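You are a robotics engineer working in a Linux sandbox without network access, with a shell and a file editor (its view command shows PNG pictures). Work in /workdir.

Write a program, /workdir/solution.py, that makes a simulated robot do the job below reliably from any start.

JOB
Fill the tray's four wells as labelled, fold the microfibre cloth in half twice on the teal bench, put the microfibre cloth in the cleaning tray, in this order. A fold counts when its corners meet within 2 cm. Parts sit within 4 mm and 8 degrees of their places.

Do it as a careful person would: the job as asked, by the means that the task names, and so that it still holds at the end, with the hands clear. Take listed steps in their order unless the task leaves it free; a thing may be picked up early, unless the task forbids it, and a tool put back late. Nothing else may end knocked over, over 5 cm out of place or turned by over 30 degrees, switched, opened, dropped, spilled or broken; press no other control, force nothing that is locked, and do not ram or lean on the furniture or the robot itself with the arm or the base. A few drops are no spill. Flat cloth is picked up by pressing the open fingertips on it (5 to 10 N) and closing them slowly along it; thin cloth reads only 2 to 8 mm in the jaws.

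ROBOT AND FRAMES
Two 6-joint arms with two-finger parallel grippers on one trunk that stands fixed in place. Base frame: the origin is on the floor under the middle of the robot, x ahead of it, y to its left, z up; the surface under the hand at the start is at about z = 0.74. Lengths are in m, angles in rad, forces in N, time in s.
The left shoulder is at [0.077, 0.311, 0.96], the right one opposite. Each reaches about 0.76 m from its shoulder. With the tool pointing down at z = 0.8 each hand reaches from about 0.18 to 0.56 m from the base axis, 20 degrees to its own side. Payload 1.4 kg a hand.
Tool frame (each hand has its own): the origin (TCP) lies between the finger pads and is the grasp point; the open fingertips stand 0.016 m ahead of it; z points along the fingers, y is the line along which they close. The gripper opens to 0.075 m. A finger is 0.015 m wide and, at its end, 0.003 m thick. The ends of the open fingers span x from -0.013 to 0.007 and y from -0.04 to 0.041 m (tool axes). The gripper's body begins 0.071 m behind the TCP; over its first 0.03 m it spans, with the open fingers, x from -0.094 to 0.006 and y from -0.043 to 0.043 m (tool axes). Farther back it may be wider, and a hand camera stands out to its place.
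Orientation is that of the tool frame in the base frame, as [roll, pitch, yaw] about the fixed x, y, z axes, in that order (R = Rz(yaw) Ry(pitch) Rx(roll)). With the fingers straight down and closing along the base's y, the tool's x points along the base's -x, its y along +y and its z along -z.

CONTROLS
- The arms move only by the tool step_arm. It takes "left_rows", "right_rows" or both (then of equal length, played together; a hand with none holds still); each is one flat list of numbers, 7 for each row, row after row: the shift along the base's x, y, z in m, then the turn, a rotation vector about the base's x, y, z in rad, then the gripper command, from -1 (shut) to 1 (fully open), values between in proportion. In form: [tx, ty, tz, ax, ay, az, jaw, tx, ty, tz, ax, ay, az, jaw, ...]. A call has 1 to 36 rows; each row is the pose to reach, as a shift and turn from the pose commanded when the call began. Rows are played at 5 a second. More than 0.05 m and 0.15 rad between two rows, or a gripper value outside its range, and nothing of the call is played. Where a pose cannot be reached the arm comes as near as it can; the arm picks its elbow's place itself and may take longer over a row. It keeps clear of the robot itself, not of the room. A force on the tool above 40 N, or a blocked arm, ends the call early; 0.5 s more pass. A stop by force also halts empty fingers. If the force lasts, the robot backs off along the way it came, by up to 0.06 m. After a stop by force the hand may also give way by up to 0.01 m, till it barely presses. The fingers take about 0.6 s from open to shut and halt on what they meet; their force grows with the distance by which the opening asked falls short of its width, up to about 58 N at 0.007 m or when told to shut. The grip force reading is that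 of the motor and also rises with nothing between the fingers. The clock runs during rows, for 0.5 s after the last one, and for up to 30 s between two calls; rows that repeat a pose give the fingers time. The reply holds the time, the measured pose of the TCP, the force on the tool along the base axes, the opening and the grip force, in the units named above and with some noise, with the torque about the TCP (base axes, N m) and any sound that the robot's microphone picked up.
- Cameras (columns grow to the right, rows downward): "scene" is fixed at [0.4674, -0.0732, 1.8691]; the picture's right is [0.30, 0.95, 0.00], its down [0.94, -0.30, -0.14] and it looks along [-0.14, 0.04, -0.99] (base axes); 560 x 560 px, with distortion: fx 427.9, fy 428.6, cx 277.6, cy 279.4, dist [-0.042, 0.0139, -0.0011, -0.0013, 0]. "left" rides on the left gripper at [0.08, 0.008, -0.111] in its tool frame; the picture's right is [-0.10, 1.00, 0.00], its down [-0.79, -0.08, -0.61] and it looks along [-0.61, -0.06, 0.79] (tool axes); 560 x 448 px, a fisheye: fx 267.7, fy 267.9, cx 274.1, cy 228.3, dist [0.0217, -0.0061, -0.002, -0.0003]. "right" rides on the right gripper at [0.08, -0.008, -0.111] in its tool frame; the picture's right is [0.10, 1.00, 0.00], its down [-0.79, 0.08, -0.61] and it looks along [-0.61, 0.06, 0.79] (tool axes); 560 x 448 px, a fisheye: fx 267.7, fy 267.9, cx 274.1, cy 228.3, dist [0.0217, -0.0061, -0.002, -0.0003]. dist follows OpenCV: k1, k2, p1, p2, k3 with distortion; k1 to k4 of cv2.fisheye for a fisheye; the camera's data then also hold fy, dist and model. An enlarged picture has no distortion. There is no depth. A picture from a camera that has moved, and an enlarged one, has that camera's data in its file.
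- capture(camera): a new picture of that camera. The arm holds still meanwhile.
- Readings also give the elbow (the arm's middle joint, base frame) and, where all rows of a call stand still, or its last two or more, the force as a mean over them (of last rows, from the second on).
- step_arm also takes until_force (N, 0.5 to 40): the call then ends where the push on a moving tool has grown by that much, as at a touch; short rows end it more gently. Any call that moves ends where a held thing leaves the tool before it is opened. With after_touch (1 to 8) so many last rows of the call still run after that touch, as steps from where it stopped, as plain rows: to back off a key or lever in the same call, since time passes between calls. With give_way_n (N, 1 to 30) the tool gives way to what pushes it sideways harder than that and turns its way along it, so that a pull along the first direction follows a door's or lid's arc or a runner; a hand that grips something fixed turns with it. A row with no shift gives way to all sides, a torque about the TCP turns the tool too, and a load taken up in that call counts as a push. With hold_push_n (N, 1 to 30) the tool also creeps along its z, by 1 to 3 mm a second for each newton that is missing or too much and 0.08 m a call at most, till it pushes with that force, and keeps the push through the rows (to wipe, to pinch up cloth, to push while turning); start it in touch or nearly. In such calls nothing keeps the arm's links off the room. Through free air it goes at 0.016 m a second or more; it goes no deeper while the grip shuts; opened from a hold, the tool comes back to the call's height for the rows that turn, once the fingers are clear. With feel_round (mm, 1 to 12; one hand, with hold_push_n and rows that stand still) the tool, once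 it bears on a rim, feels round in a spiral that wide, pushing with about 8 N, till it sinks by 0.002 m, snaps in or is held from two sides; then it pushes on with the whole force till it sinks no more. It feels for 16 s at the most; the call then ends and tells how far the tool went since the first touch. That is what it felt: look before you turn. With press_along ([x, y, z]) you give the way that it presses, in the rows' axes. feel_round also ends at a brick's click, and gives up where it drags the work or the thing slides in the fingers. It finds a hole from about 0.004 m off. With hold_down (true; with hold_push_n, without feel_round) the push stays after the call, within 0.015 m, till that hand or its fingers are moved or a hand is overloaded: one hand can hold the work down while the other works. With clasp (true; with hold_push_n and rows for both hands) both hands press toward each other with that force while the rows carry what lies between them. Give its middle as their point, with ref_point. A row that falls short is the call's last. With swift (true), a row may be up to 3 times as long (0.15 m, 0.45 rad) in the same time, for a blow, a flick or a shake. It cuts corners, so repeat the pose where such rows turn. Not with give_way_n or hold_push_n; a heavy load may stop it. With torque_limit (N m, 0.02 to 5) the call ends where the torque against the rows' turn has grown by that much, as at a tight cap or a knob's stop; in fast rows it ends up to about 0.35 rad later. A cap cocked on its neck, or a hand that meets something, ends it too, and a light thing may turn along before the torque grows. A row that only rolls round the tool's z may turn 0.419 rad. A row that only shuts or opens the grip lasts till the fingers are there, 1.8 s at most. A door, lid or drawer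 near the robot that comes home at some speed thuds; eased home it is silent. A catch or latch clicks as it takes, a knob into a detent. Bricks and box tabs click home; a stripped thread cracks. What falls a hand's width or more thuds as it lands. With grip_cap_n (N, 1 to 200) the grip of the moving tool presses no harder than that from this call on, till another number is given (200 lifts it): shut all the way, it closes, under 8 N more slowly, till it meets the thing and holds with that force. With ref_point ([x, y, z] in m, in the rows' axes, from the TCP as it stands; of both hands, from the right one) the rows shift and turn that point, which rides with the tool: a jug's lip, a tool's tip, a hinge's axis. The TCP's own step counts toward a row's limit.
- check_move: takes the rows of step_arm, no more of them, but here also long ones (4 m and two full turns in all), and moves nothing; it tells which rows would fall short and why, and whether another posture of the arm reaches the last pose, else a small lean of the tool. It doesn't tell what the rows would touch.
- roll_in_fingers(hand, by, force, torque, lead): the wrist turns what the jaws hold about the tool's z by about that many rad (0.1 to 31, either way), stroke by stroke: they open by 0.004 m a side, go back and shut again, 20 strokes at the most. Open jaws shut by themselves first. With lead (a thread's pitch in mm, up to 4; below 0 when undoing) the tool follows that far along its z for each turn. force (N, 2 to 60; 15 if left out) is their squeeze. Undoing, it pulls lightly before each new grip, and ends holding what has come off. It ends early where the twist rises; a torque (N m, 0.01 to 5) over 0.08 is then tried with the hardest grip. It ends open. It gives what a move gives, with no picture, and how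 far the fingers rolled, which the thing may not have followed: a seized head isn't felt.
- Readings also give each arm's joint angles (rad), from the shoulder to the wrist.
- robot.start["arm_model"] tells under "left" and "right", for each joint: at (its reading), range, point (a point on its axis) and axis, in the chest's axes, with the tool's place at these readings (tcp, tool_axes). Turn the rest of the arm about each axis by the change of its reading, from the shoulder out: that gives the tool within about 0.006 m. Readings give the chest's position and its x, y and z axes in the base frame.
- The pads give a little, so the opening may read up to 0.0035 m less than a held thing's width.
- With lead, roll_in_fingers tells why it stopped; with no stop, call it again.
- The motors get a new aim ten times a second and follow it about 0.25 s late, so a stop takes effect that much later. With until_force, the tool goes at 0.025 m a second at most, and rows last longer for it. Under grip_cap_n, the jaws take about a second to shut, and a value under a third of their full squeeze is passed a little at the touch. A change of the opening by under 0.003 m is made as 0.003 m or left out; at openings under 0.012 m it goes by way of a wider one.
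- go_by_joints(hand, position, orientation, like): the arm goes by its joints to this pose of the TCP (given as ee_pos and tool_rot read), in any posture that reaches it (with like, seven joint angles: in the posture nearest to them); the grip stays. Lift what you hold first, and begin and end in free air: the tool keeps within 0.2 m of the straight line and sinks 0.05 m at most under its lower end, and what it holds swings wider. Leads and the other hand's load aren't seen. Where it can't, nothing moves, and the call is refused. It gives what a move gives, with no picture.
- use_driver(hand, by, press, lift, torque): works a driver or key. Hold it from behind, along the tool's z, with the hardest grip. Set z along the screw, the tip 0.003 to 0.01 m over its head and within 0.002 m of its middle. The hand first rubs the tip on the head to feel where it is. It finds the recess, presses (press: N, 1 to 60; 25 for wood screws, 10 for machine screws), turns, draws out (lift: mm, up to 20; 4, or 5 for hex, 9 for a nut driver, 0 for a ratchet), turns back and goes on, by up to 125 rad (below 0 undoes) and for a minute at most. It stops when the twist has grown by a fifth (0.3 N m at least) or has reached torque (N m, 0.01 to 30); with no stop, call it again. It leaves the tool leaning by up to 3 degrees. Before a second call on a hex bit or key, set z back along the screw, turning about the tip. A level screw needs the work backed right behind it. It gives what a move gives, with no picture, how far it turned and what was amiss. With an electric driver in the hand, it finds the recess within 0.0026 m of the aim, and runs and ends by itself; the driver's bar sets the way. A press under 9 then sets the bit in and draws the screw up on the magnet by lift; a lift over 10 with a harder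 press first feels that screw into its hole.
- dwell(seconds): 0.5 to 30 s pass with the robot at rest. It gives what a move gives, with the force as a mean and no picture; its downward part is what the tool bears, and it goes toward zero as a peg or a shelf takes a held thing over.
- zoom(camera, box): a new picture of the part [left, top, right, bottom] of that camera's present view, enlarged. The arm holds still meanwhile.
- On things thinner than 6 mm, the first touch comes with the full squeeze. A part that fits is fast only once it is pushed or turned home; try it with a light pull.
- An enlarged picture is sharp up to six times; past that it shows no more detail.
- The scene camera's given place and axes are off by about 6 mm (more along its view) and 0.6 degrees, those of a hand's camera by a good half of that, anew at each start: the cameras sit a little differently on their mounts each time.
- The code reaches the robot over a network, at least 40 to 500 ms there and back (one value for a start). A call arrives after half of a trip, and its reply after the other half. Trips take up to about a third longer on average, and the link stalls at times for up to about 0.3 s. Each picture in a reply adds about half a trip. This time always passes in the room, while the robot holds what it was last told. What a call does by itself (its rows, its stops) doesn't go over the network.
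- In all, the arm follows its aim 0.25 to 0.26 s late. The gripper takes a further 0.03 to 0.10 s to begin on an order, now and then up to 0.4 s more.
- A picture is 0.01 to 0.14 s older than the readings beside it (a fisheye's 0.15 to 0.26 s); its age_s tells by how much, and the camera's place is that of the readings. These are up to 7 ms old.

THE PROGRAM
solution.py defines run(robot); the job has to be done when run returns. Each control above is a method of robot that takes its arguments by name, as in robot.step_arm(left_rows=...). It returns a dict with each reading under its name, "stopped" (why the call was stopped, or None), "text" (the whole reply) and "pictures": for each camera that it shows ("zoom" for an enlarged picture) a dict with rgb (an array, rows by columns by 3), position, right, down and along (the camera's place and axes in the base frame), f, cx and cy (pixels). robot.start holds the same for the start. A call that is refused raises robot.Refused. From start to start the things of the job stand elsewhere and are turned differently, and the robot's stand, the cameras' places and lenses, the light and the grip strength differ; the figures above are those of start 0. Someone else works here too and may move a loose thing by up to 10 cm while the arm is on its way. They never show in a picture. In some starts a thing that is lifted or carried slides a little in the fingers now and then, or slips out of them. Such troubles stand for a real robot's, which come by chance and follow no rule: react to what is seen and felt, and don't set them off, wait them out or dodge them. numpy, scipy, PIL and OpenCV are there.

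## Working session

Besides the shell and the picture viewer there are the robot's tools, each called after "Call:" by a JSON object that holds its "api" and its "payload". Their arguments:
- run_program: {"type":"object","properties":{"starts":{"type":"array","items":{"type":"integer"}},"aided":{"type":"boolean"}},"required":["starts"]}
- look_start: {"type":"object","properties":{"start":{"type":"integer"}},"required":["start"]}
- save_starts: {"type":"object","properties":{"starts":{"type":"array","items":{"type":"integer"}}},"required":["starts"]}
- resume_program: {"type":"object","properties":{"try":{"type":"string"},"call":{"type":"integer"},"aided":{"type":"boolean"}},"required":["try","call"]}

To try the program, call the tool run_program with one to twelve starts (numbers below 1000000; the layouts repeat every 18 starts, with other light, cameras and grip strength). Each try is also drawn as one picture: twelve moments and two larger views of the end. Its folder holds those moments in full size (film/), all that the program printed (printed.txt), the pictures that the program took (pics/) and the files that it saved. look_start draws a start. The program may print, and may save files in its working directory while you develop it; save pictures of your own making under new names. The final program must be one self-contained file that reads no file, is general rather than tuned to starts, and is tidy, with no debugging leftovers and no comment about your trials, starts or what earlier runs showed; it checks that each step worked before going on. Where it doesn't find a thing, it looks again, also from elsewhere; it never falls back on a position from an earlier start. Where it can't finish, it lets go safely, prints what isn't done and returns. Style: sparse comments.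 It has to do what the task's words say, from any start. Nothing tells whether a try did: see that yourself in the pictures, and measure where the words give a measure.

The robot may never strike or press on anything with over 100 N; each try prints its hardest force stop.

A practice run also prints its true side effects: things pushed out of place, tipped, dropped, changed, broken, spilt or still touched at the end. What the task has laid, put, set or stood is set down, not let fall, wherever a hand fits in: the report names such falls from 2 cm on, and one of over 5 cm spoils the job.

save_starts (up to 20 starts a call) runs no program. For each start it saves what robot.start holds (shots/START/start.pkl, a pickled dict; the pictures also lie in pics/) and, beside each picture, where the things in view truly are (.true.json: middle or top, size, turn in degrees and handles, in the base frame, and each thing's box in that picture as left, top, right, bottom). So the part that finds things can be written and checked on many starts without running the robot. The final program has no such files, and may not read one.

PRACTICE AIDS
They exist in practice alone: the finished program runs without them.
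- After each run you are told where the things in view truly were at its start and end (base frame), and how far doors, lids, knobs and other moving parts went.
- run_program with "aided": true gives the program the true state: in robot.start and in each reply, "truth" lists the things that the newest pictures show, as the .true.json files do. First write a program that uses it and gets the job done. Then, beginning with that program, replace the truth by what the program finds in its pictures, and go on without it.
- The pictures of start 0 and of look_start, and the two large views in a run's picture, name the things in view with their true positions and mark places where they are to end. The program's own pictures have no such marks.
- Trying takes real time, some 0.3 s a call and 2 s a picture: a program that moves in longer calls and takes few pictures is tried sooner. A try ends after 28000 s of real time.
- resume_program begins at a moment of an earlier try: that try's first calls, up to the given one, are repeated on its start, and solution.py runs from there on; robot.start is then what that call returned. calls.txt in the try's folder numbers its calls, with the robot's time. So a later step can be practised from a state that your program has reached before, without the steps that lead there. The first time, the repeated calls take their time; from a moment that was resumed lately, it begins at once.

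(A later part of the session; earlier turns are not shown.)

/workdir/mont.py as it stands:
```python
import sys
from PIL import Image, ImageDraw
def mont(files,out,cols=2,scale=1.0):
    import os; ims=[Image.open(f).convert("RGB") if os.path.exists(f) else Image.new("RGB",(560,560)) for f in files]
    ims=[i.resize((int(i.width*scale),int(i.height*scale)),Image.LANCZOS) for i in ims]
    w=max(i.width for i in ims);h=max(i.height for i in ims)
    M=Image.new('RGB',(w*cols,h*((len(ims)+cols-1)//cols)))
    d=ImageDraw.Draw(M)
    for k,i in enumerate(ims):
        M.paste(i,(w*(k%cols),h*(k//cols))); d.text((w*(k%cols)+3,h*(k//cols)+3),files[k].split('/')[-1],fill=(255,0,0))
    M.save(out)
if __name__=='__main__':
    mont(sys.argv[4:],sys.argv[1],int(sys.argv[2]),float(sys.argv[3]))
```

Call:
{"api": "run_program", "payload": {"starts": [340,341,342,343,345,346], "aided": true}}

```text
start 340: the program ran to its end; ended at 344 s after 149 calls; force stops 0; side effects: ct blower on the floor; ct bottle on the floor; ct brush on the floor; ct blower was dropped, not set down; ct bottle was dropped, not set down; picture: runs/171_start340/film.png
truly, at the start (base frame, m): air blower middle [0.402, 0.338, 0.792], turned -3.0 degrees; screen cleaner middle [0.625, 0.379, 0.794], turned -124.0 degrees; dust brush middle [0.343, 0.364, 0.781], turned 30.0 degrees; swab tube middle [0.423, 0.247, 0.779], turned -54.0 degrees; microfibre cloth middle [0.442, 0.031, 0.742], its own corners [[0.259, 0.158, 0.741], [0.312, -0.15, 0.741], [0.625, -0.093, 0.741], [0.571, 0.208, 0.741]], 99% lying open; teal bench top [0.598, -0.275, 0.74], turned -90.0 degrees; tray top [0.413, -0.265, 0.744], turned -90.0 degrees; cleaning tray middle [0.45, -0.265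, 0.754], turned -90.0 degrees
truly, at the end (base frame, m): air blower middle [0.469, 1.123, 0.021], turned -174.0 degrees; screen cleaner middle [0.623, 0.946, 0.018], turned -178.0 degrees; swab tube middle [0.471, 0.337, 0.749], turned -176.0 degrees; microfibre cloth middle [0.402, -0.273, 0.754], its own corners [[0.336, -0.196, 0.746], [0.332, -0.199, 0.747], [0.33, -0.207, 0.75], [0.342, -0.198, 0.745]], 20% lying open; teal bench top [0.598, -0.275, 0.74], turned -90.0 degrees; tray top [0.413, -0.265, 0.744], turned -90.0 degrees; bridge bar middle [0.314, -0.665, 0.745], turned -90.0 degrees; thumb nut middle [0.37, -0.665, 0.747], turned 0.0 degrees; white phone middle [0.383, -0.54, 0.745], turned -90.0 degrees; thumb nut middle [0.428, -0.665, 0.747], turned 0.0 degrees; pressure plate middle [0.383, -0.79, 0.748], turned -90.0 degrees

start 341: the program ran to its end; ended at 1359 s after 607 calls; force stops 0; side effects: ct blower on the floor; ct bottle on the floor; ct blower was dropped, not set down; ct bottle was dropped, not set down; picture: runs/171_start341/film.png
truly, at the start (base frame, m): air blower middle [0.561, 0.263, 0.792], turned 15.0 degrees; screen cleaner middle [0.4, 0.379, 0.794], turned -144.0 degrees; dust brush middle [0.323, 0.4, 0.781], turned 180.0 degrees; swab tube middle [0.275, 0.219, 0.779], turned -91.0 degrees; microfibre cloth middle [0.494, 0.062, 0.742], its own corners [[0.336, 0.22, 0.741], [0.333, -0.093, 0.741], [0.652, -0.092, 0.741], [0.652, 0.213, 0.741]], 98% lying open; teal bench top [0.598, -0.275, 0.74], turned -90.0 degrees; tray top [0.413, -0.265, 0.744], turned -90.0 degrees; cleaning tray middle [0.45, -0.265, 0.754], turned -90.0 degrees
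truly, at the end (base frame, m): dust brush middle [0.339, 0.463, 0.752], turned -175.0 degrees; swab tube middle [0.275, 0.219, 0.779], turned -91.0 degrees; microfibre cloth middle [0.403, -0.271, 0.753], its own corners [[0.36, -0.173, 0.747], [0.34, -0.191, 0.746], [0.345, -0.19, 0.749], [0.343, -0.19, 0.745]], 22% lying open; teal bench top [0.598, -0.275, 0.74], turned -90.0 degrees; tray top [0.413, -0.265, 0.744], turned -90.0 degrees; bridge bar middle [0.314, -0.665, 0.745], turned -90.0 degrees; thumb nut middle [0.37, -0.665, 0.747], turned 0.0 degrees; white phone middle [0.383, -0.54, 0.745], turned -90.0 degrees; thumb nut middle [0.428, -0.665, 0.747], turned 0.0 degrees; pressure plate middle [0.383, -0.79, 0.748], turned -90.0 degrees
Trying again: the open edge does not arch evenly.
Trying again: the open edge does not arch evenly.
Trying again: the open edge does not arch evenly.
Trying again: the open edge does not arch evenly.
Trying again: the open edge does not arch evenly.
Trying again: the open edge does not arch evenly.
Trying again: the open edge does not arch evenly.
Trying again: the open edge does not arch evenly.

start 342: the program ran to its end; ended at 319 s after 152 calls; force stops 0; side effects: ct blower on the floor; ct bottle on the floor; ct bottle was dropped, not set down; ct blower was dropped, not set down; picture: runs/171_start342/film.png
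truly, at the start (base frame, m): air blower middle [0.46, 0.302, 0.792], turned -76.0 degrees; screen cleaner middle [0.413, 0.219, 0.794], turned 173.0 degrees; dust brush middle [0.685, 0.184, 0.781], turned -142.0 degrees; swab tube middle [0.502, 0.137, 0.779], turned -75.0 degrees; microfibre cloth middle [0.491, -0.045, 0.742], its own corners [[0.299, 0.068, 0.741], [0.374, -0.235, 0.741], [0.683, -0.155, 0.741], [0.607, 0.14, 0.741]], 99% lying open; teal bench top [0.598, -0.375, 0.74], turned -90.0 degrees; tray top [0.413, -0.365, 0.744], turned -90.0 degrees; cleaning tray middle [0.45, -0.365, 0.754], turned -90.0 degrees
truly, at the end (base frame, m): air blower middle [0.384, 0.945, 0.021], turned -162.0 degrees; dust brush middle [0.685, 0.184, 0.781], turned -142.0 degrees; swab tube middle [0.58, 0.263, 0.749], turned -154.0 degrees; microfibre cloth middle [0.397, -0.37, 0.753], its own corners [[0.342, -0.28, 0.747], [0.336, -0.287, 0.749], [0.326, -0.304, 0.749], [0.347, -0.282, 0.745]], 21% lying open; teal bench top [0.598, -0.375, 0.74], turned -90.0 degrees; tray top [0.413, -0.365, 0.744], turned -90.0 degrees; white phone middle [0.383, -0.64, 0.745], turned -90.0 degrees; bridge bar middle [0.314, -0.765, 0.745], turned -90.0 degrees; thumb nut middle [0.37, -0.765, 0.747], turned 0.0 degrees; thumb nut middle [0.428, -0.765, 0.747], turned 0.0 degrees

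start 343: the program ran to its end; ended at 682 s after 336 calls; force stops 0; side effects: ct blower on the floor; ct bottle on the floor; ct brush on the floor; ct cloth is still touched; ct bottle was dropped, not set down; ct blower was dropped, not set down; picture: runs/171_start343/film.png
truly, at the start (base frame, m): air blower middle [0.397, 0.367, 0.792], turned -165.0 degrees; screen cleaner middle [0.509, 0.387, 0.794], turned -177.0 degrees; dust brush middle [0.598, 0.407, 0.781], turned 33.0 degrees; swab tube middle [0.481, 0.241, 0.779], turned -53.0 degrees; microfibre cloth middle [0.521, 0.056, 0.742], its own corners [[0.339, 0.185, 0.741], [0.389, -0.124, 0.741], [0.703, -0.069, 0.741], [0.652, 0.231, 0.741]], 99% lying open; teal bench top [0.598, -0.275, 0.74], turned -90.0 degrees; tray top [0.413, -0.265, 0.744], turned -90.0 degrees; cleaning tray middle [0.45, -0.265, 0.754], turned -90.0 degrees
truly, at the end (base frame, m): air blower middle [0.283, 0.916, 0.021], turned -170.0 degrees; swab tube middle [0.501, 0.356, 0.749], turned -4.0 degrees; microfibre cloth middle [0.125, 0.58, 0.888], its own corners [[0.035, 0.545, 0.859], [0.072, 0.583, 0.905], [0.083, 0.59, 0.923], [0.089, 0.511, 0.838]], 14% lying open; teal bench top [0.598, -0.275, 0.74], turned -90.0 degrees; tray top [0.413, -0.265, 0.744], turned -90.0 degrees; bridge bar middle [0.314, -0.665, 0.745], turned -90.0 degrees; thumb nut middle [0.37, -0.665, 0.747], turned 0.0 degrees; white phone middle [0.383, -0.54, 0.745], turned -90.0 degrees; thumb nut middle [0.428, -0.665, 0.747], turned 0.0 degrees; pressure plate middle [0.383, -0.79, 0.748], turned -90.0 degrees
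Trying again: the open edge does not arch evenly.
Trying again: the clamp is not on the middle of the open edge.
Trying again: the open edge does not arch evenly.

start 345: the program ran to its end; ended at 465 s after 214 calls; force stops 1, the hardest at 40 N; side effects: ct blower on the floor; picture: runs/171_start345/film.png
truly, at the start (base frame, m): air blower middle [0.483, 0.302, 0.792], turned 117.0 degrees; screen cleaner middle [0.521, 0.185, 0.794], turned -165.0 degrees; dust brush middle [0.583, 0.19, 0.781], turned -5.0 degrees; swab tube middle [0.464, 0.189, 0.779], turned -64.0 degrees; microfibre cloth middle [0.541, -0.017, 0.742], its own corners [[0.358, 0.111, 0.741], [0.41, -0.198, 0.741], [0.724, -0.141, 0.741], [0.67, 0.159, 0.741]], 99% lying open; teal bench top [0.648, -0.325, 0.74], turned -90.0 degrees; tray top [0.463, -0.315, 0.744], turned -90.0 degrees; cleaning tray middle [0.5, -0.315, 0.754], turned -90.0 degrees
truly, at the end (base frame, m): air blower middle [0.493, 0.855, 0.021], turned 13.0 degrees; screen cleaner middle [0.57, 0.389, 0.757], turned 121.0 degrees; dust brush middle [0.593, 0.185, 0.753], turned -4.0 degrees; swab tube middle [0.486, 0.271, 0.749], turned 1.0 degrees; microfibre cloth middle [0.453, -0.335, 0.754], its own corners [[0.39, -0.257, 0.747], [0.376, -0.271, 0.747], [0.373, -0.277, 0.748], [0.396, -0.259, 0.745]], 20% lying open; teal bench top [0.648, -0.325, 0.74], turned -90.0 degrees; tray top [0.463, -0.315, 0.744], turned -90.0 degrees; bridge bar middle [0.364, -0.715, 0.745], turned -90.0 degrees; white phone middle [0.433, -0.59, 0.745], turned -90.0 degrees; thumb nut middle [0.42, -0.715, 0.747], turned 0.0 degrees
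Trying again: the open edge does not arch evenly.

start 346: the program ran to its end; ended at 306 s after 150 calls; force stops 0; side effects: none; picture: runs/171_start346/film.png
truly, at the start (base frame, m): air blower middle [0.396, 0.413, 0.792], turned -144.0 degrees; screen cleaner middle [0.246, 0.412, 0.794], turned 70.0 degrees; dust brush middle [0.322, 0.306, 0.781], turned 153.0 degrees; swab tube middle [0.263, 0.275, 0.779], turned -58.0 degrees; microfibre cloth middle [0.447, 0.114, 0.742], its own corners [[0.288, 0.27, 0.741], [0.288, -0.043, 0.741], [0.607, -0.039, 0.741], [0.604, 0.266, 0.741]], 98% lying open; teal bench top [0.498, -0.225, 0.74], turned -90.0 degrees; tray top [0.313, -0.215, 0.744], turned -90.0 degrees; cleaning tray middle [0.35, -0.215, 0.754], turned -90.0 degrees
truly, at the end (base frame, m): air blower middle [0.418, 0.523, 0.792], turned -160.0 degrees; screen cleaner middle [0.246, 0.412, 0.794], turned 70.0 degrees; dust brush middle [0.356, 0.505, 0.753], turned 108.0 degrees; swab tube middle [0.263, 0.275, 0.779], turned -58.0 degrees; microfibre cloth middle [0.31, -0.224, 0.753], its own corners [[0.252, -0.138, 0.747], [0.248, -0.141, 0.748], [0.244, -0.152, 0.75], [0.257, -0.141, 0.745]], 20% lying open; teal bench top [0.498, -0.225, 0.74], turned -90.0 degrees; tray top [0.313, -0.215, 0.744], turned -90.0 degrees; bridge bar middle [0.214, -0.615, 0.745], turned -90.0 degrees; thumb nut middle [0.27, -0.615, 0.747], turned 0.0 degrees; white phone middle [0.283, -0.49, 0.745], turned -90.0 degrees; thumb nut middle [0.328, -0.615, 0.747], turned 0.0 degrees; pressure plate middle [0.283, -0.74, 0.748], turned -90.0 degrees; green pad middle [0.423, -0.45, 0.744], turned 0.0 degrees; red pad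 middle [0.423, -0.78, 0.744], turned 0.0 degrees
```

```bash
cd /workdir; for d in runs/171_*; do echo "# $d"; grep -vE "CHECKP|^lift|^sheet|^packet|heard|^land|^bore|^extent" $d/dev.txt | cut -c1-150 | tail -22; grep -hE "^land|^bore" $d/dev.txt | tr -d ' ' | tr '\n' ' ' | cut -c1-420; echo; done; python mont.py tmp/m.png 6 0.45 runs/171_*/lv.png runs/171_*/cl.png runs/171_*/e.png runs/171_*/t.png
```

```text
# runs/171_start340
pinched 3.1 3.1
strip [472.  76.] [140. 317.  68.  45.] folds 1 max 319 pairs  4  2 along [-1  1  1 -1] across [ 160 -158 -159  157] up [1 1 3 3] mid [500 141]
pinched 4.6 aim 0.0
arch sep 284 crest -1.1 apex -1 high 31 clear 22
  true [-135. -139.  146.  145.]
level off -2.4 chord 262 open 2.4 [-128. -132.  131.  132.]
hang [[-5, 32, 38, -19], [19, 27, 25, 13], [-155, -116, -111, -153]] [ 2. 41. 46.  4.]
strip [369.  70.] [140. 161.  99.  23.] folds 2 max 20 pairs 10 20 along [ 2 -1  1 -2] across [-9  9 -1  1] up [ 3  3 21  1] mid [430 150]
took 8.8 max 19 pairs 10 17 along [ 8 -7  0 -1] across [ 2 -2  1 -2] up [ 3  4 20  1] mid [427 150]
TRAY [ 400. -277.] [153. 122.  90.  19.] folds 2 max 15 pairs  6  8 along [ 4  1 -7  2] across [-1  3  5 -7] up [ 6  7 10  5] mid [ 335 -200]
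land[-1.-1.13.][0.-0.16.] bore[-1.1.0.][-1.-0.-0.] land[1.-1.15.] bore[-3.1.-1.] land[-0.-0.14.] bore[-1.0.-2.] land[0.-1.16.] bore[-0.2.2.] bore[0.-1.0.] 

# runs/171_start341
strip [473.  61.] [141. 313.  77.  44.] folds 1 max 321 pairs 11  4 along [ 0  0 -2  2] across [ 162 -155 -159  151] up [1 1 2 3] mid [490 130]
pinched 4.1 aim -0.2
arch sep 283 crest 17.7 apex 16 high 28 clear 9
  true [-128. -140.  146.  143.]
AGAIN the open edge does not arch evenly 
strip [475.  44.] [139. 278.  80.  40.] folds 1 max 309 pairs 12  5 along [ 0  0 -2  3] across [ 156 -148 -153  145] up [1 1 2 3] mid [488 113]
strip [475.  64.] [141. 315.  77.  45.] folds 1 max 323 pairs  7  5 along [ 0  0 -2  2] across [ 162 -157 -161  156] up [1 1 2 2] mid [490 133]
   [507 step_arm t=1134.2] ['stopped in row 6 (right hand): the held thing left the tool; the commanded pose is now the measured one']
pinched 4.3 aim -5.0
arch sep 283 crest 19.9 apex 18 high 27 clear 8
  true [-134. -142.  145.  141.]
AGAIN the open edge does not arch evenly 
strip [470.  49.] [141. 286.  79.  41.] folds 1 max 310 pairs  8  6 along [-1  0 -3  3] across [ 156 -149 -155  148] up [1 1 2 2] mid [484 118]
strip [475.  58.] [140. 311.  79.  44.] folds 1 max 324 pairs  8  5 along [ 0  0 -3  3] across [ 163 -157 -161  155] up [1 1 2 2] mid [488 128]
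pinched 4.9 aim -5.0
arch sep 275 crest 0.6 apex 10 high 30 clear 29
  true [-135. -142.  141.  138.]
level off 0.4 chord 261 open 2.3 [-126. -132.  140.  135.]
hang [[-8, 26, 56, -19], [22, 42, 44, 30], [-154, -95, -94, -138]] [ 4. 63. 64. 20.]
strip [372.  78.] [132. 147.  92.  23.] folds 2 max 22 pairs 22  1 along [ 0 -3 -3  6] across [-11   1   0  11] up [1 4 3 1] mid [431 151]
took 4.3 max 24 pairs 24 12 along [ 12  -3   1 -10] across [-4 -7  5  6] up [1 4 1 1] mid [429 148]
TRAY [ 401. -270.] [146. 128.  73.  21.] folds 2 max 26 pairs 24  5 along [16 -7 -4 -5] across [-9  5  1  3] up [7 6 9 5] mid [ 347 -186]
land[8.-2.19.][1.-1.15.] bore[3.-5.2.][-1.-0.-1.] land[-0.0.18.] bore[1.-0.3.] land[1.2.14.] bore[-1.-1.-1.] bore[3.3.2.] land[4.5.13.][2.1.16.] bore[-4.2.0.][-2.-1.-2.] land[-1.2.15.][0.3.16.] bore[-1.-0.-0.][-2.1.-3.] land[3.1.17.][3.-2.16.] bore[-2.1.0.][-2.-1.-3.] land[4.-2.20.] bore[1.-2.3.] land[0.1.14.] bore[-1.0.-1.] bore[0.5.2.] land[1.2.14.][2.-1.16.] bore[-3.1.0.][-1.0.-2.] land[-4.1.17.] bore[-2.-0.-1.] l

# runs/171_start342
pinched 3.5 2.9
   [62 step_arm t=124.6] ['left hand out of reach, approached as far as the arm can: row 1 (row 1: the arm would meet the other arm; short by 0.012 m 
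strip [472.  45.] [141. 314.  67.  46.] folds 1 max 318 pairs  3  2 along [ 0  0  1 -1] across [ 159 -158 -159  158] up [1 1 3 3] mid [498 110]
pinched 4.6 aim 0.0
arch sep 284 crest -3.6 apex -2 high 31 clear 20
  true [-137. -141.  145.  144.]
level off -6.4 chord 257 open 2.4 [-130. -133.  125.  124.]
hang [[-4, 24, 25, -8], [26, 34, 32, 21], [-153, -126, -107, -153]] [ 9. 36. 55.  9.]
   [124 step_arm t=249.2] ["right hand out of reach, approached as far as the arm can: row 4 (row 4: the arm would meet the robot's body; short by 0.0
strip [381.  78.] [143. 155.  93.  24.] folds 2 max 20 pairs  8 10 along [-2  2  8 -8] across [-8  1 10 -3] up [3 5 5 1] mid [448 158]
took 6.8 max 23 pairs  8 13 along [  9   0 -13   4] across [-2  2  8 -7] up [3 5 5 1] mid [442 152]
TRAY [ 398. -371.] [153. 122.  78.  20.] folds 2 max 30 pairs  5 19 along [  9   1 -18   8] across [-2  2  8 -8] up [7 9 9 5] mid [ 338 -288]
land[0.6.15.][3.3.17.] bore[1.-0.1.][-1.2.-2.] land[-3.-2.13.] bore[-3.1.-0.] land[2.1.16.] bore[-5.1.-2.] land[3.1.18.] bore[-2.-1.2.] bore[-1.-0.-0.] 

# runs/171_start343
pinched 7.7 aim -2.8
arch sep 278 crest -2.7 apex -3 high 18 clear 12
  true [-138. -145.  140.  142.]
level off -9.0 chord 264 open 2.5 [-136. -141.  124.  125.]
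hang [[-10, 14, 47, -22], [27, 37, 34, 20], [-155, -107, -96, -153]] [ 9. 57. 68. 11.]
   [328 step_arm t=667.9] ["left hand out of reach, approached as far as the arm can: row 1 (row 1: the arm would meet the robot's body; short by 0.00
strip [ 41. 677.] [157. 160.  77.  26.] folds 2 max 116 pairs 71 22 along [-18  26  34 -42] across [ 33   3  -7 -30] up [120 165 183  98] mid [ 68 558
line 52, in run
    try: f(robot)
         ~^^^^^^^
  File "solution.py", line 9, in run
    ahead=tow_into_tray(room,s)
  File "/workdir/core.py", line 2321, in tow_into_tray
    land(rig, packet, {arm: (pin - WIDE / 2 * R[:, 1], R)}, WIDE, 9)
    ~~~~^^^^^^^^^^^^^^^^^^^^^^^^^^^^^^^^^^^^^^^^^^^^^^^^^^^^^^^^^^^^
  File "/workdir/core.py", line 1781, in land
    rig.swing({arm: (at(p, 0.85), R, jaw) for arm, (p, R) in poses.items()})
    ~~~~~~~~~^^^^^^^^^^^^^^^^^^^^^^^^^^^^^^^^^^^^^^^^^^^^^^^^^^^^^^^^^^^^^^^
  File "/workdir/core.py", line 649, in swing
    raise OutOfReach(f'the {arm.name} hand cannot reach {np.round(p, 2)}')
core.OutOfReach: the right hand cannot reach [-0.03  0.64  0.85]

land[2.0.15.][1.0.15.] bore[-2.1.0.][-2.-1.0.] land[-1.0.14.][0.1.17.] bore[-2.-1.0.][-3.0.-0.] land[-0.1.15.] bore[-2.-0.-1.] land[-2.0.16.] bore[-3.1.-1.] bore[1.2.2.] land[-1.-1.14.][0.3.17.] bore[-1.0.0.][-1.1.-2.] land[1.1.15.] bore[-2.-0.-1.] land[-1.-1.15.] bore[-2.1.-1.] bore[1.4.2.] land[-2.-1.15.][1.1.17.] bore[-3.-1.1.][-2.1.-1.] land[-2.-0.13.][0.2.16.] bore[-4.1.0.][-1.2.-2.] land[-0.-1.14.] bore[-3.-1.-

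# runs/171_start345
   [41 step_arm t=60.0] ['stopped in row 4 (left hand): the force on the tool passed its limit at 40 N (the readings are from after the stop); the com
pinched 3.1 3.9
strip [471.  48.] [137. 318.  67.  45.] folds 1 max 317 pairs  5  2 along [-1  3  4 -6] across [ 159 -157 -159  156] up [1 1 3 3] mid [498 110]
pinched 4.4 aim 0.0
arch sep 284 crest 9.5 apex 10 high 27 clear 16
  true [-137. -141.  145.  143.]
AGAIN the open edge does not arch evenly 
strip [459.  34.] [137. 290.  66.  42.] folds 1 max 315 pairs  4  3 along [-1  1  2 -2] across [ 158 -155 -157  154] up [1 1 3 3] mid [487  96]
strip [464.  43.] [140. 316.  68.  44.] folds 1 max 321 pairs  4  3 along [-1  0  2 -1] across [ 161 -158 -160  157] up [1 1 3 3] mid [491 107]
pinched 5.2 aim -3.8
arch sep 282 crest 2.7 apex 0 high 33 clear 26
  true [-136. -140.  144.  143.]
level off -2.7 chord 263 open 3.1 [-128. -133.  131.  130.]
hang [[-16, 15, 38, -14], [-7, 24, 24, -11], [-156, -114, -110, -156]] [ 1. 43. 47.  1.]
strip [371.  79.] [151. 149. 101.  24.] folds 2 max 24 pairs  9  2 along [ -8   8  10 -10] across [-11   7   6  -2] up [2 4 5 1] mid [434 162]
took 8.6 max 23 pairs  9  2 along [10 -6 -6  1] across [ -8   8   9 -10] up [2 4 6 1] mid [432 162]
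TRAY [ 446. -343.] [141. 122.  91.  19.] folds 2 max 29 pairs  6  6 along [  9  -5 -11   7] across [ -6   8  11 -12] up [7 7 8 5] mid [ 384 -266]
land[-3.4.15.][3.-3.10.] bore[-1.2.1.][-2.-2.0.] land[-4.3.15.][3.2.14.] bore[-4.0.0.][0.2.1.] land[-2.4.14.] bore[-3.1.-1.] land[0.-1.18.] bore[-2.-1.-1.] bore[2.3.1.] land[-11.6.12.][6.-5.20.] bore[-5.3.0.][1.-5.-2.] land[-5.-2.16.] bore[-1.-1.0.] land[0.3.16.] bore[-1.0.-1.] land[-1.5.21.] bore[1.-1.2.] bore[0.2.1.] 

# runs/171_start346
pinched 4.0 3.0
strip [476.  83.] [141. 314.  67.  45.] folds 1 max 318 pairs  3  2 along [-1  1  2 -3] across [ 160 -158 -159  157] up [1 1 3 3] mid [503 146]
pinched 4.6 aim 0.0
arch sep 284 crest 6.1 apex 3 high 23 clear 20
  true [-138. -141.  143.  144.]
level off 1.0 chord 258 open 2.7 [-124. -127.  130.  133.]
hang [[-12, 24, 35, -17], [8, 21, 24, 5], [-158, -131, -113, -154]] [ 6. 33. 51. 10.]
strip [379.  77.] [140. 160.  99.  24.] folds 2 max 20 pairs  8 11 along [-4  3 10 -9] across [-6 -1  8  0] up [3 4 5 1] mid [441 156]
took 8.4 max 17 pairs  7 10 along [ 6  1 -7 -1] across [-3  2  8 -8] up [2 4 6 1] mid [438 154]
TRAY [ 307. -229.] [153. 123.  81.  19.] folds 2 max 17 pairs  6 11 along [  5   2 -10   3] across [-1  3  5 -6] up [ 7  8 10  5] mid [ 250 -143]
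land[4.-1.16.][2.2.15.] bore[-1.-0.1.][0.1.2.] land[4.-1.17.] bore[-1.-0.0.] land[3.-2.15.] bore[-2.0.-0.] land[4.3.17.] bore[-1.2.3.] bore[0.-0.2.] 
```

View /workdir/tmp/m.png

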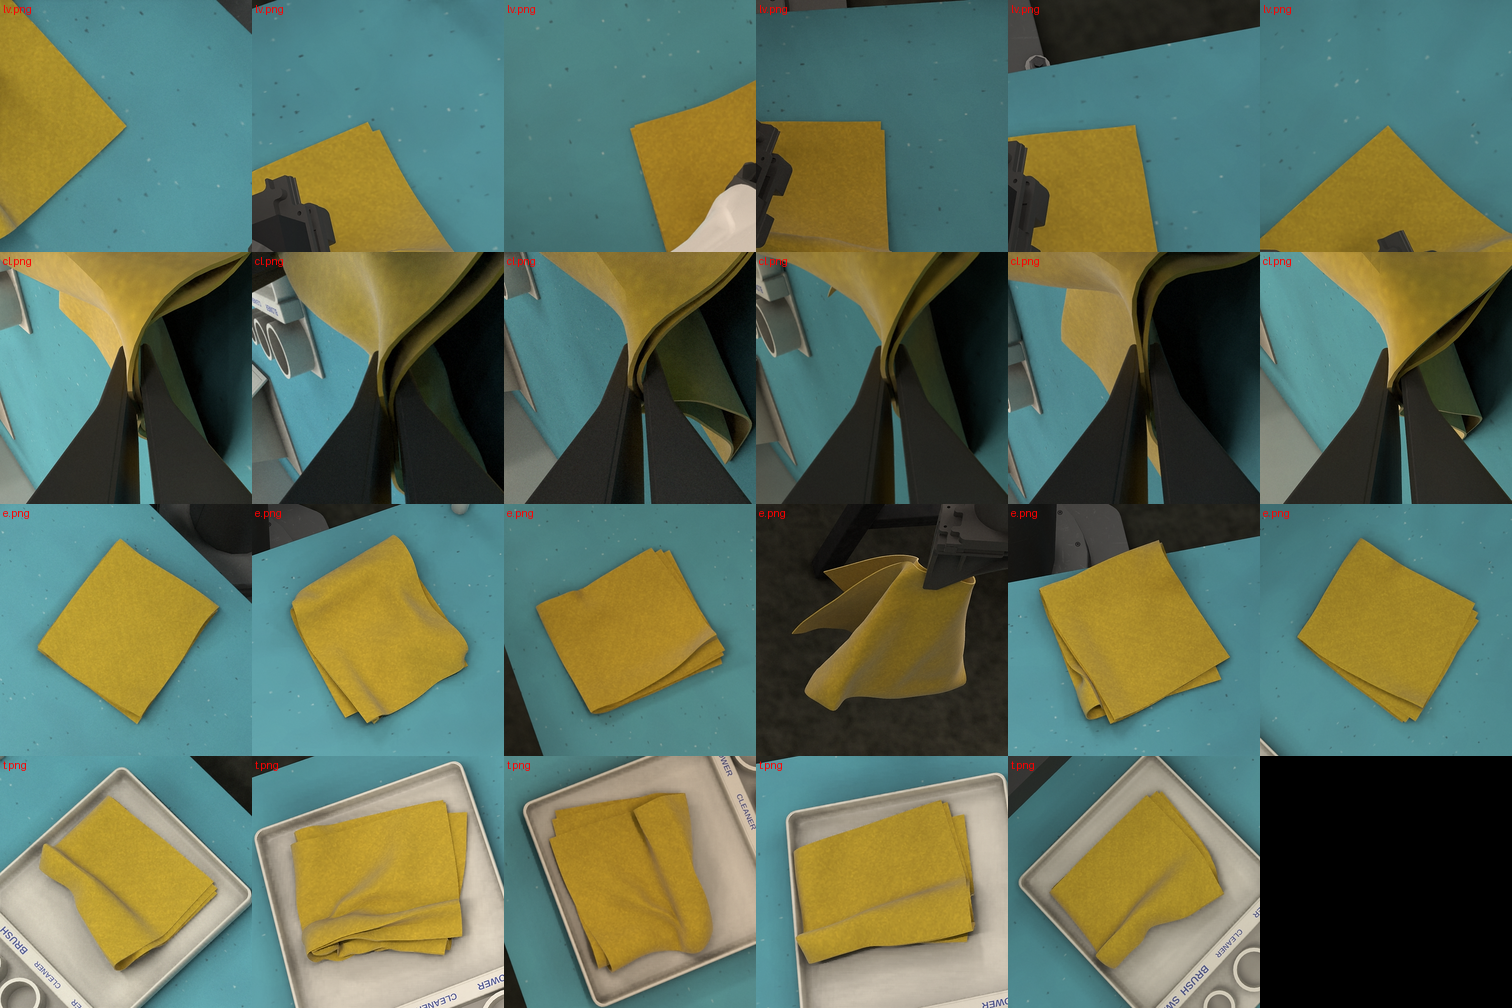

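```bash
cd /workdir && grep -hE -A1 "^bottom" runs/16[45]_*/dev.txt | grep -v '^--' | paste - - | sed 's/tilt \[[^]]*\]//g' | cut -c1-130; sed -n '/^def route/,/^$/p;/^def line/,/^$/p' src/*.py; grep -E "^(pinched|arch|strip|AGAIN|land)" runs/171_start341/dev.txt | head -12 | cut -c1-130; grep -E "^(sheet|pinched|arch|AGAIN|level)" runs/171_start343/dev.txt | cut -c1-130
```

```text
bottom [ -1.5   0.3 -24.7]  [-0.2  0.   4. ]	  seen [ -1.9   0.6 -24.6]  [0.71 0.37] true [ 459 -295  783] tilt 1
bottom [  2.   -0.1 -22.7]  [1.2 0.8 2.2]	  seen [ -0.4  -0.2 -24.2]  [0.79 0.95] true [ 458 -252  789] tilt 3
bottom [ -0.6   0.7 -22.2]  [ 0.9 -0.7 -0.2]	  seen [ -0.5   0.7 -22.5]  [0.78 0.58] true [ 460 -200  801] tilt 0
bottom [  1.7   1.2 -25.7]  [-3.2 -1.7  0.5]	TROUBLE the air blower does not sit in the fingers
bottom [  5.3   1.9 -26.8]  [-4.2 -1.4  0.2]	  seen [-8.3  0.5 32. ]  [0.51 0.28] true [ 470 -139  814] tilt 18
bottom [ -1.7  -0.4 -22.8]  [-3.1  0.2  3.1]	  seen [ -1.9  -0.8 -26.3]  [0.78 0.94] true [ 559 -302  786] tilt 0
bottom [ -0.1  -0.2 -16.4]  [-3.7 -2.1  0.4]	  seen [  1.5   0.1 -16.2]  [0.81 0.65] true [ 560 -193  803] tilt 2
bottom [  0.5   0.2 -22.3]  [-0.3 -0.9  0.6]	  seen [  0.2   0.  -22.5]  [0.85 0.49] true [ 560 -250  799] tilt 1
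bottom [ -1.8   0.4 -24.5]  [0.4 0.7 5.3]	  seen [  1.3   0.3 -24.2]  [0.85 0.48] true [ 609 -395  783] tilt 0
bottom [ -0.7   0.5 -19.6]  [ 0.5 -0.1  1.7]	  seen [ -1.2   0.4 -20. ]  [0.81 0.54] true [ 609 -300  803] tilt 0
bottom [ -1.9   0.  -24.4]  [-0.8  0.7  5.4]	  seen [  0.4   0.4 -24.3]  [0.87 0.44] true [ 459 -345  783] tilt 0
bottom [ -1.1  -0.1 -23.8]  [0.8 0.5 3.7]	  seen [ -2.   -0.2 -23.8]  [0.77 0.95] true [ 459 -302  786] tilt 0
bottom [ -1.2  -0.1 -24.1]  [-1.  -0.5  4.7]	  seen [ -1.2  -0.1 -24.2]  [0.84 0.6 ] true [ 460 -250  798] tilt 1
bottom [ -4.9  -2.6 -19. ]  [-4.6 -0.4  2. ]	TROUBLE the air blower does not sit in the fingers
bottom [ -3.1  -1.6 -16.6]  [ 0.  -1.7 11. ]	TROUBLE the air blower does not sit in the fingers
bottom [ -1.4   0.2 -24.6]  [0.5 1.  4.5]	  seen [ -5.9   0.2 -24.2]  [0.7  0.42] true [ 459 -295  783] tilt 1
bottom [ -0.9   0.4 -20.9]  [0.4 0.8 1.5]	  seen [ -2.1   0.4 -24.4]  [0.81 0.96] true [ 459 -252  789] tilt 1
bottom [ -1.    0.4 -19.6]  [-3.8 -1.5  1.2]	  seen [ -0.    0.7 -19. ]  [0.87 0.77] true [ 460 -143  800] tilt 1
bottom [ -1.9  -0.4 -24. ]  [0.2 0.2 5.4]	  seen [ -2.   -0.6 -24.2]  [0.82 0.59] true [ 459 -200  798] tilt 0
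bottom [ -1.7   0.7 -22.4]  [0.7 0.7 1.5]	  seen [ -0.2   1.2 -22.5]  [0.87 0.54] true [ 560 -345  784] tilt 1
bottom [ -4.9  -0.2 -22.6]  [0.5 0.6 5.6]	  seen [ -2.6  -0.3 -21.1]  [0.78 0.9 ] true [ 559 -302  786] tilt 2
bottom [ -0.8  -0.3 -23. ]  [ 1.2 -0.4  2.7]	  seen [  1.8  -0.1 -22.4]  [0.81 0.84] true [ 560 -193  797] tilt 2
bottom [ -1.    0.5 -23.5]  [-1.1 -0.6  5.4]	  seen [ -1.    0.6 -23.4]  [0.79 0.53] true [ 579 -326  798] tilt 1
bottom [ -3.2  -0.1 -24.6]  [-6.6  1.5  3.3]	  seen [ -2.5  -0.6 -24.3]  [0.75 0.67] true [ 610 -395  783] tilt 1
bottom [ -1.8  -0.3 -23.2]  [-2.6 -0.1  1.4]	  seen [ -3.8  -0.3 -22.4]  [0.78 0.93] true [ 610 -352  786] tilt 1
bottom [ -1.2   1.  -17.3]  [-4.7  0.2  0.1]	  seen [ -0.5   1.2 -16.8]  [0.8  0.65] true [ 608 -243  805] tilt 1
bottom [ -1.4   0.9 -25.8]  [-2.5 -0.7  2.1]	  seen [ -1.6   0.8 -25.8]  [0.82 0.52] true [ 608 -300  798] tilt 0
bottom [ -3.5  -0.1 -11.5]  [-2.  -0.5 15.7]	  seen [ -3.7   0.1 -12. ]  [0.77 0.45] true [ 456 -346  807] tilt 9
bottom [  0.9  -0.6 -25.3]  [ 0.  -0.2  2.9]	  seen [ -0.4  -1.7 -25.9]  [0.83 0.95] true [ 459 -302  786] tilt 1
bottom [ -0.6   1.  -18.8]  [-0.1 -0.6  2.3]	  seen [  1.4   1.6 -18.5]  [0.81 0.68] true [ 460 -192  802] tilt 2
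bottom [ -0.8   0.5 -24.4]  [ 0.  -0.7  3.8]	  seen [ -1.7   0.2 -24.6]  [0.8  0.52] true [ 459 -250  798] tilt 0
def line(a, b, step=0.025, turn=0.1, rows=1):
    """Poses (position, rotation, opening) from after a up to b."""
    w = rotvec(b[1] @ a[1].T)
    n = int(max(rows, np.ceil(norm(b[0] - a[0]) / step), np.ceil(norm(w) / turn)))
    return [(a[0] + (b[0] - a[0]) * s, rot(w * s) @ a[1], a[2] + (b[2] - a[2]) * s)
            for s in np.arange(1, n + 1) / n]

def route(poses, **pace):
    return [p for a, b in zip(poses, poses[1:]) for p in line(a, b, **pace)]

land [ 8. -2. 19.] [ 1. -1. 15.]
pinched 2.6 2.9
strip [469.  76.] [142. 312.  69.  45.] folds 1 max 321 pairs  4  3 along [ 0  0  0 -1] across [ 161 -157 -160  157] up [1 1 3 3] 
land [-0.  0. 18.]
land [ 1.  2. 14.]
pinched 4.1 aim 0.0
arch sep 282 crest 26.2 apex 25 high 35 clear 11
AGAIN the open edge does not arch evenly 
strip [450.  61.] [137. 267.  67.  39.] folds 1 max 300 pairs 12  4 along [ 0 -3 -2  5] across [ 152 -145 -149  141] up [1 1 3 2] 
land [ 4.  5. 13.] [ 2.  1. 16.]
strip [461.  72.] [141. 305.  70.  44.] folds 1 max 325 pairs 10  6 along [ 0 -2 -1  3] across [ 163 -156 -162  154] up [1 1 3 2] 
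land [-1.  2. 15.] [ 0.  3. 16.]
sheet [521.  56.] [318. 309.   9.  98.] folds 0 max 443 pairs 316 318 along [-158 -160  159  158] across [ 157 -156 -153  151] up 
sheet [459.  58.] [318. 314.  11. 100.] folds 0 max 446 pairs 315 319 along [-157 -160  159  158] across [ 156 -154 -159  157] up 
pinched 4.3 3.5
sheet [472.  76.] [316. 140. -24.  46.] folds 1 max 319 pairs  3  3 along [-159  157  160 -157] across [-3  4  4 -4] up [1 1 3 3] 
pinched 4.0 aim 0.0
arch sep 284 crest 13.2 apex 15 high 24 clear 12
AGAIN the open edge does not arch evenly 
pinched 4.0 aim -5.0
arch sep 283 crest 3.4 apex 1 high 33 clear 27
level off -10.9 chord 266 open 2.5 [-137. -142.  124.  122.]
AGAIN the clamp is not on the middle of the open edge 
pinched 4.0 aim -5.0
arch sep 283 crest -5.5 apex -10 high 30 clear 10
AGAIN the open edge does not arch evenly 
pinched 7.7 aim -2.8
arch sep 278 crest -2.7 apex -3 high 18 clear 12
level off -9.0 chord 264 open 2.5 [-136. -141.  124.  125.]
```

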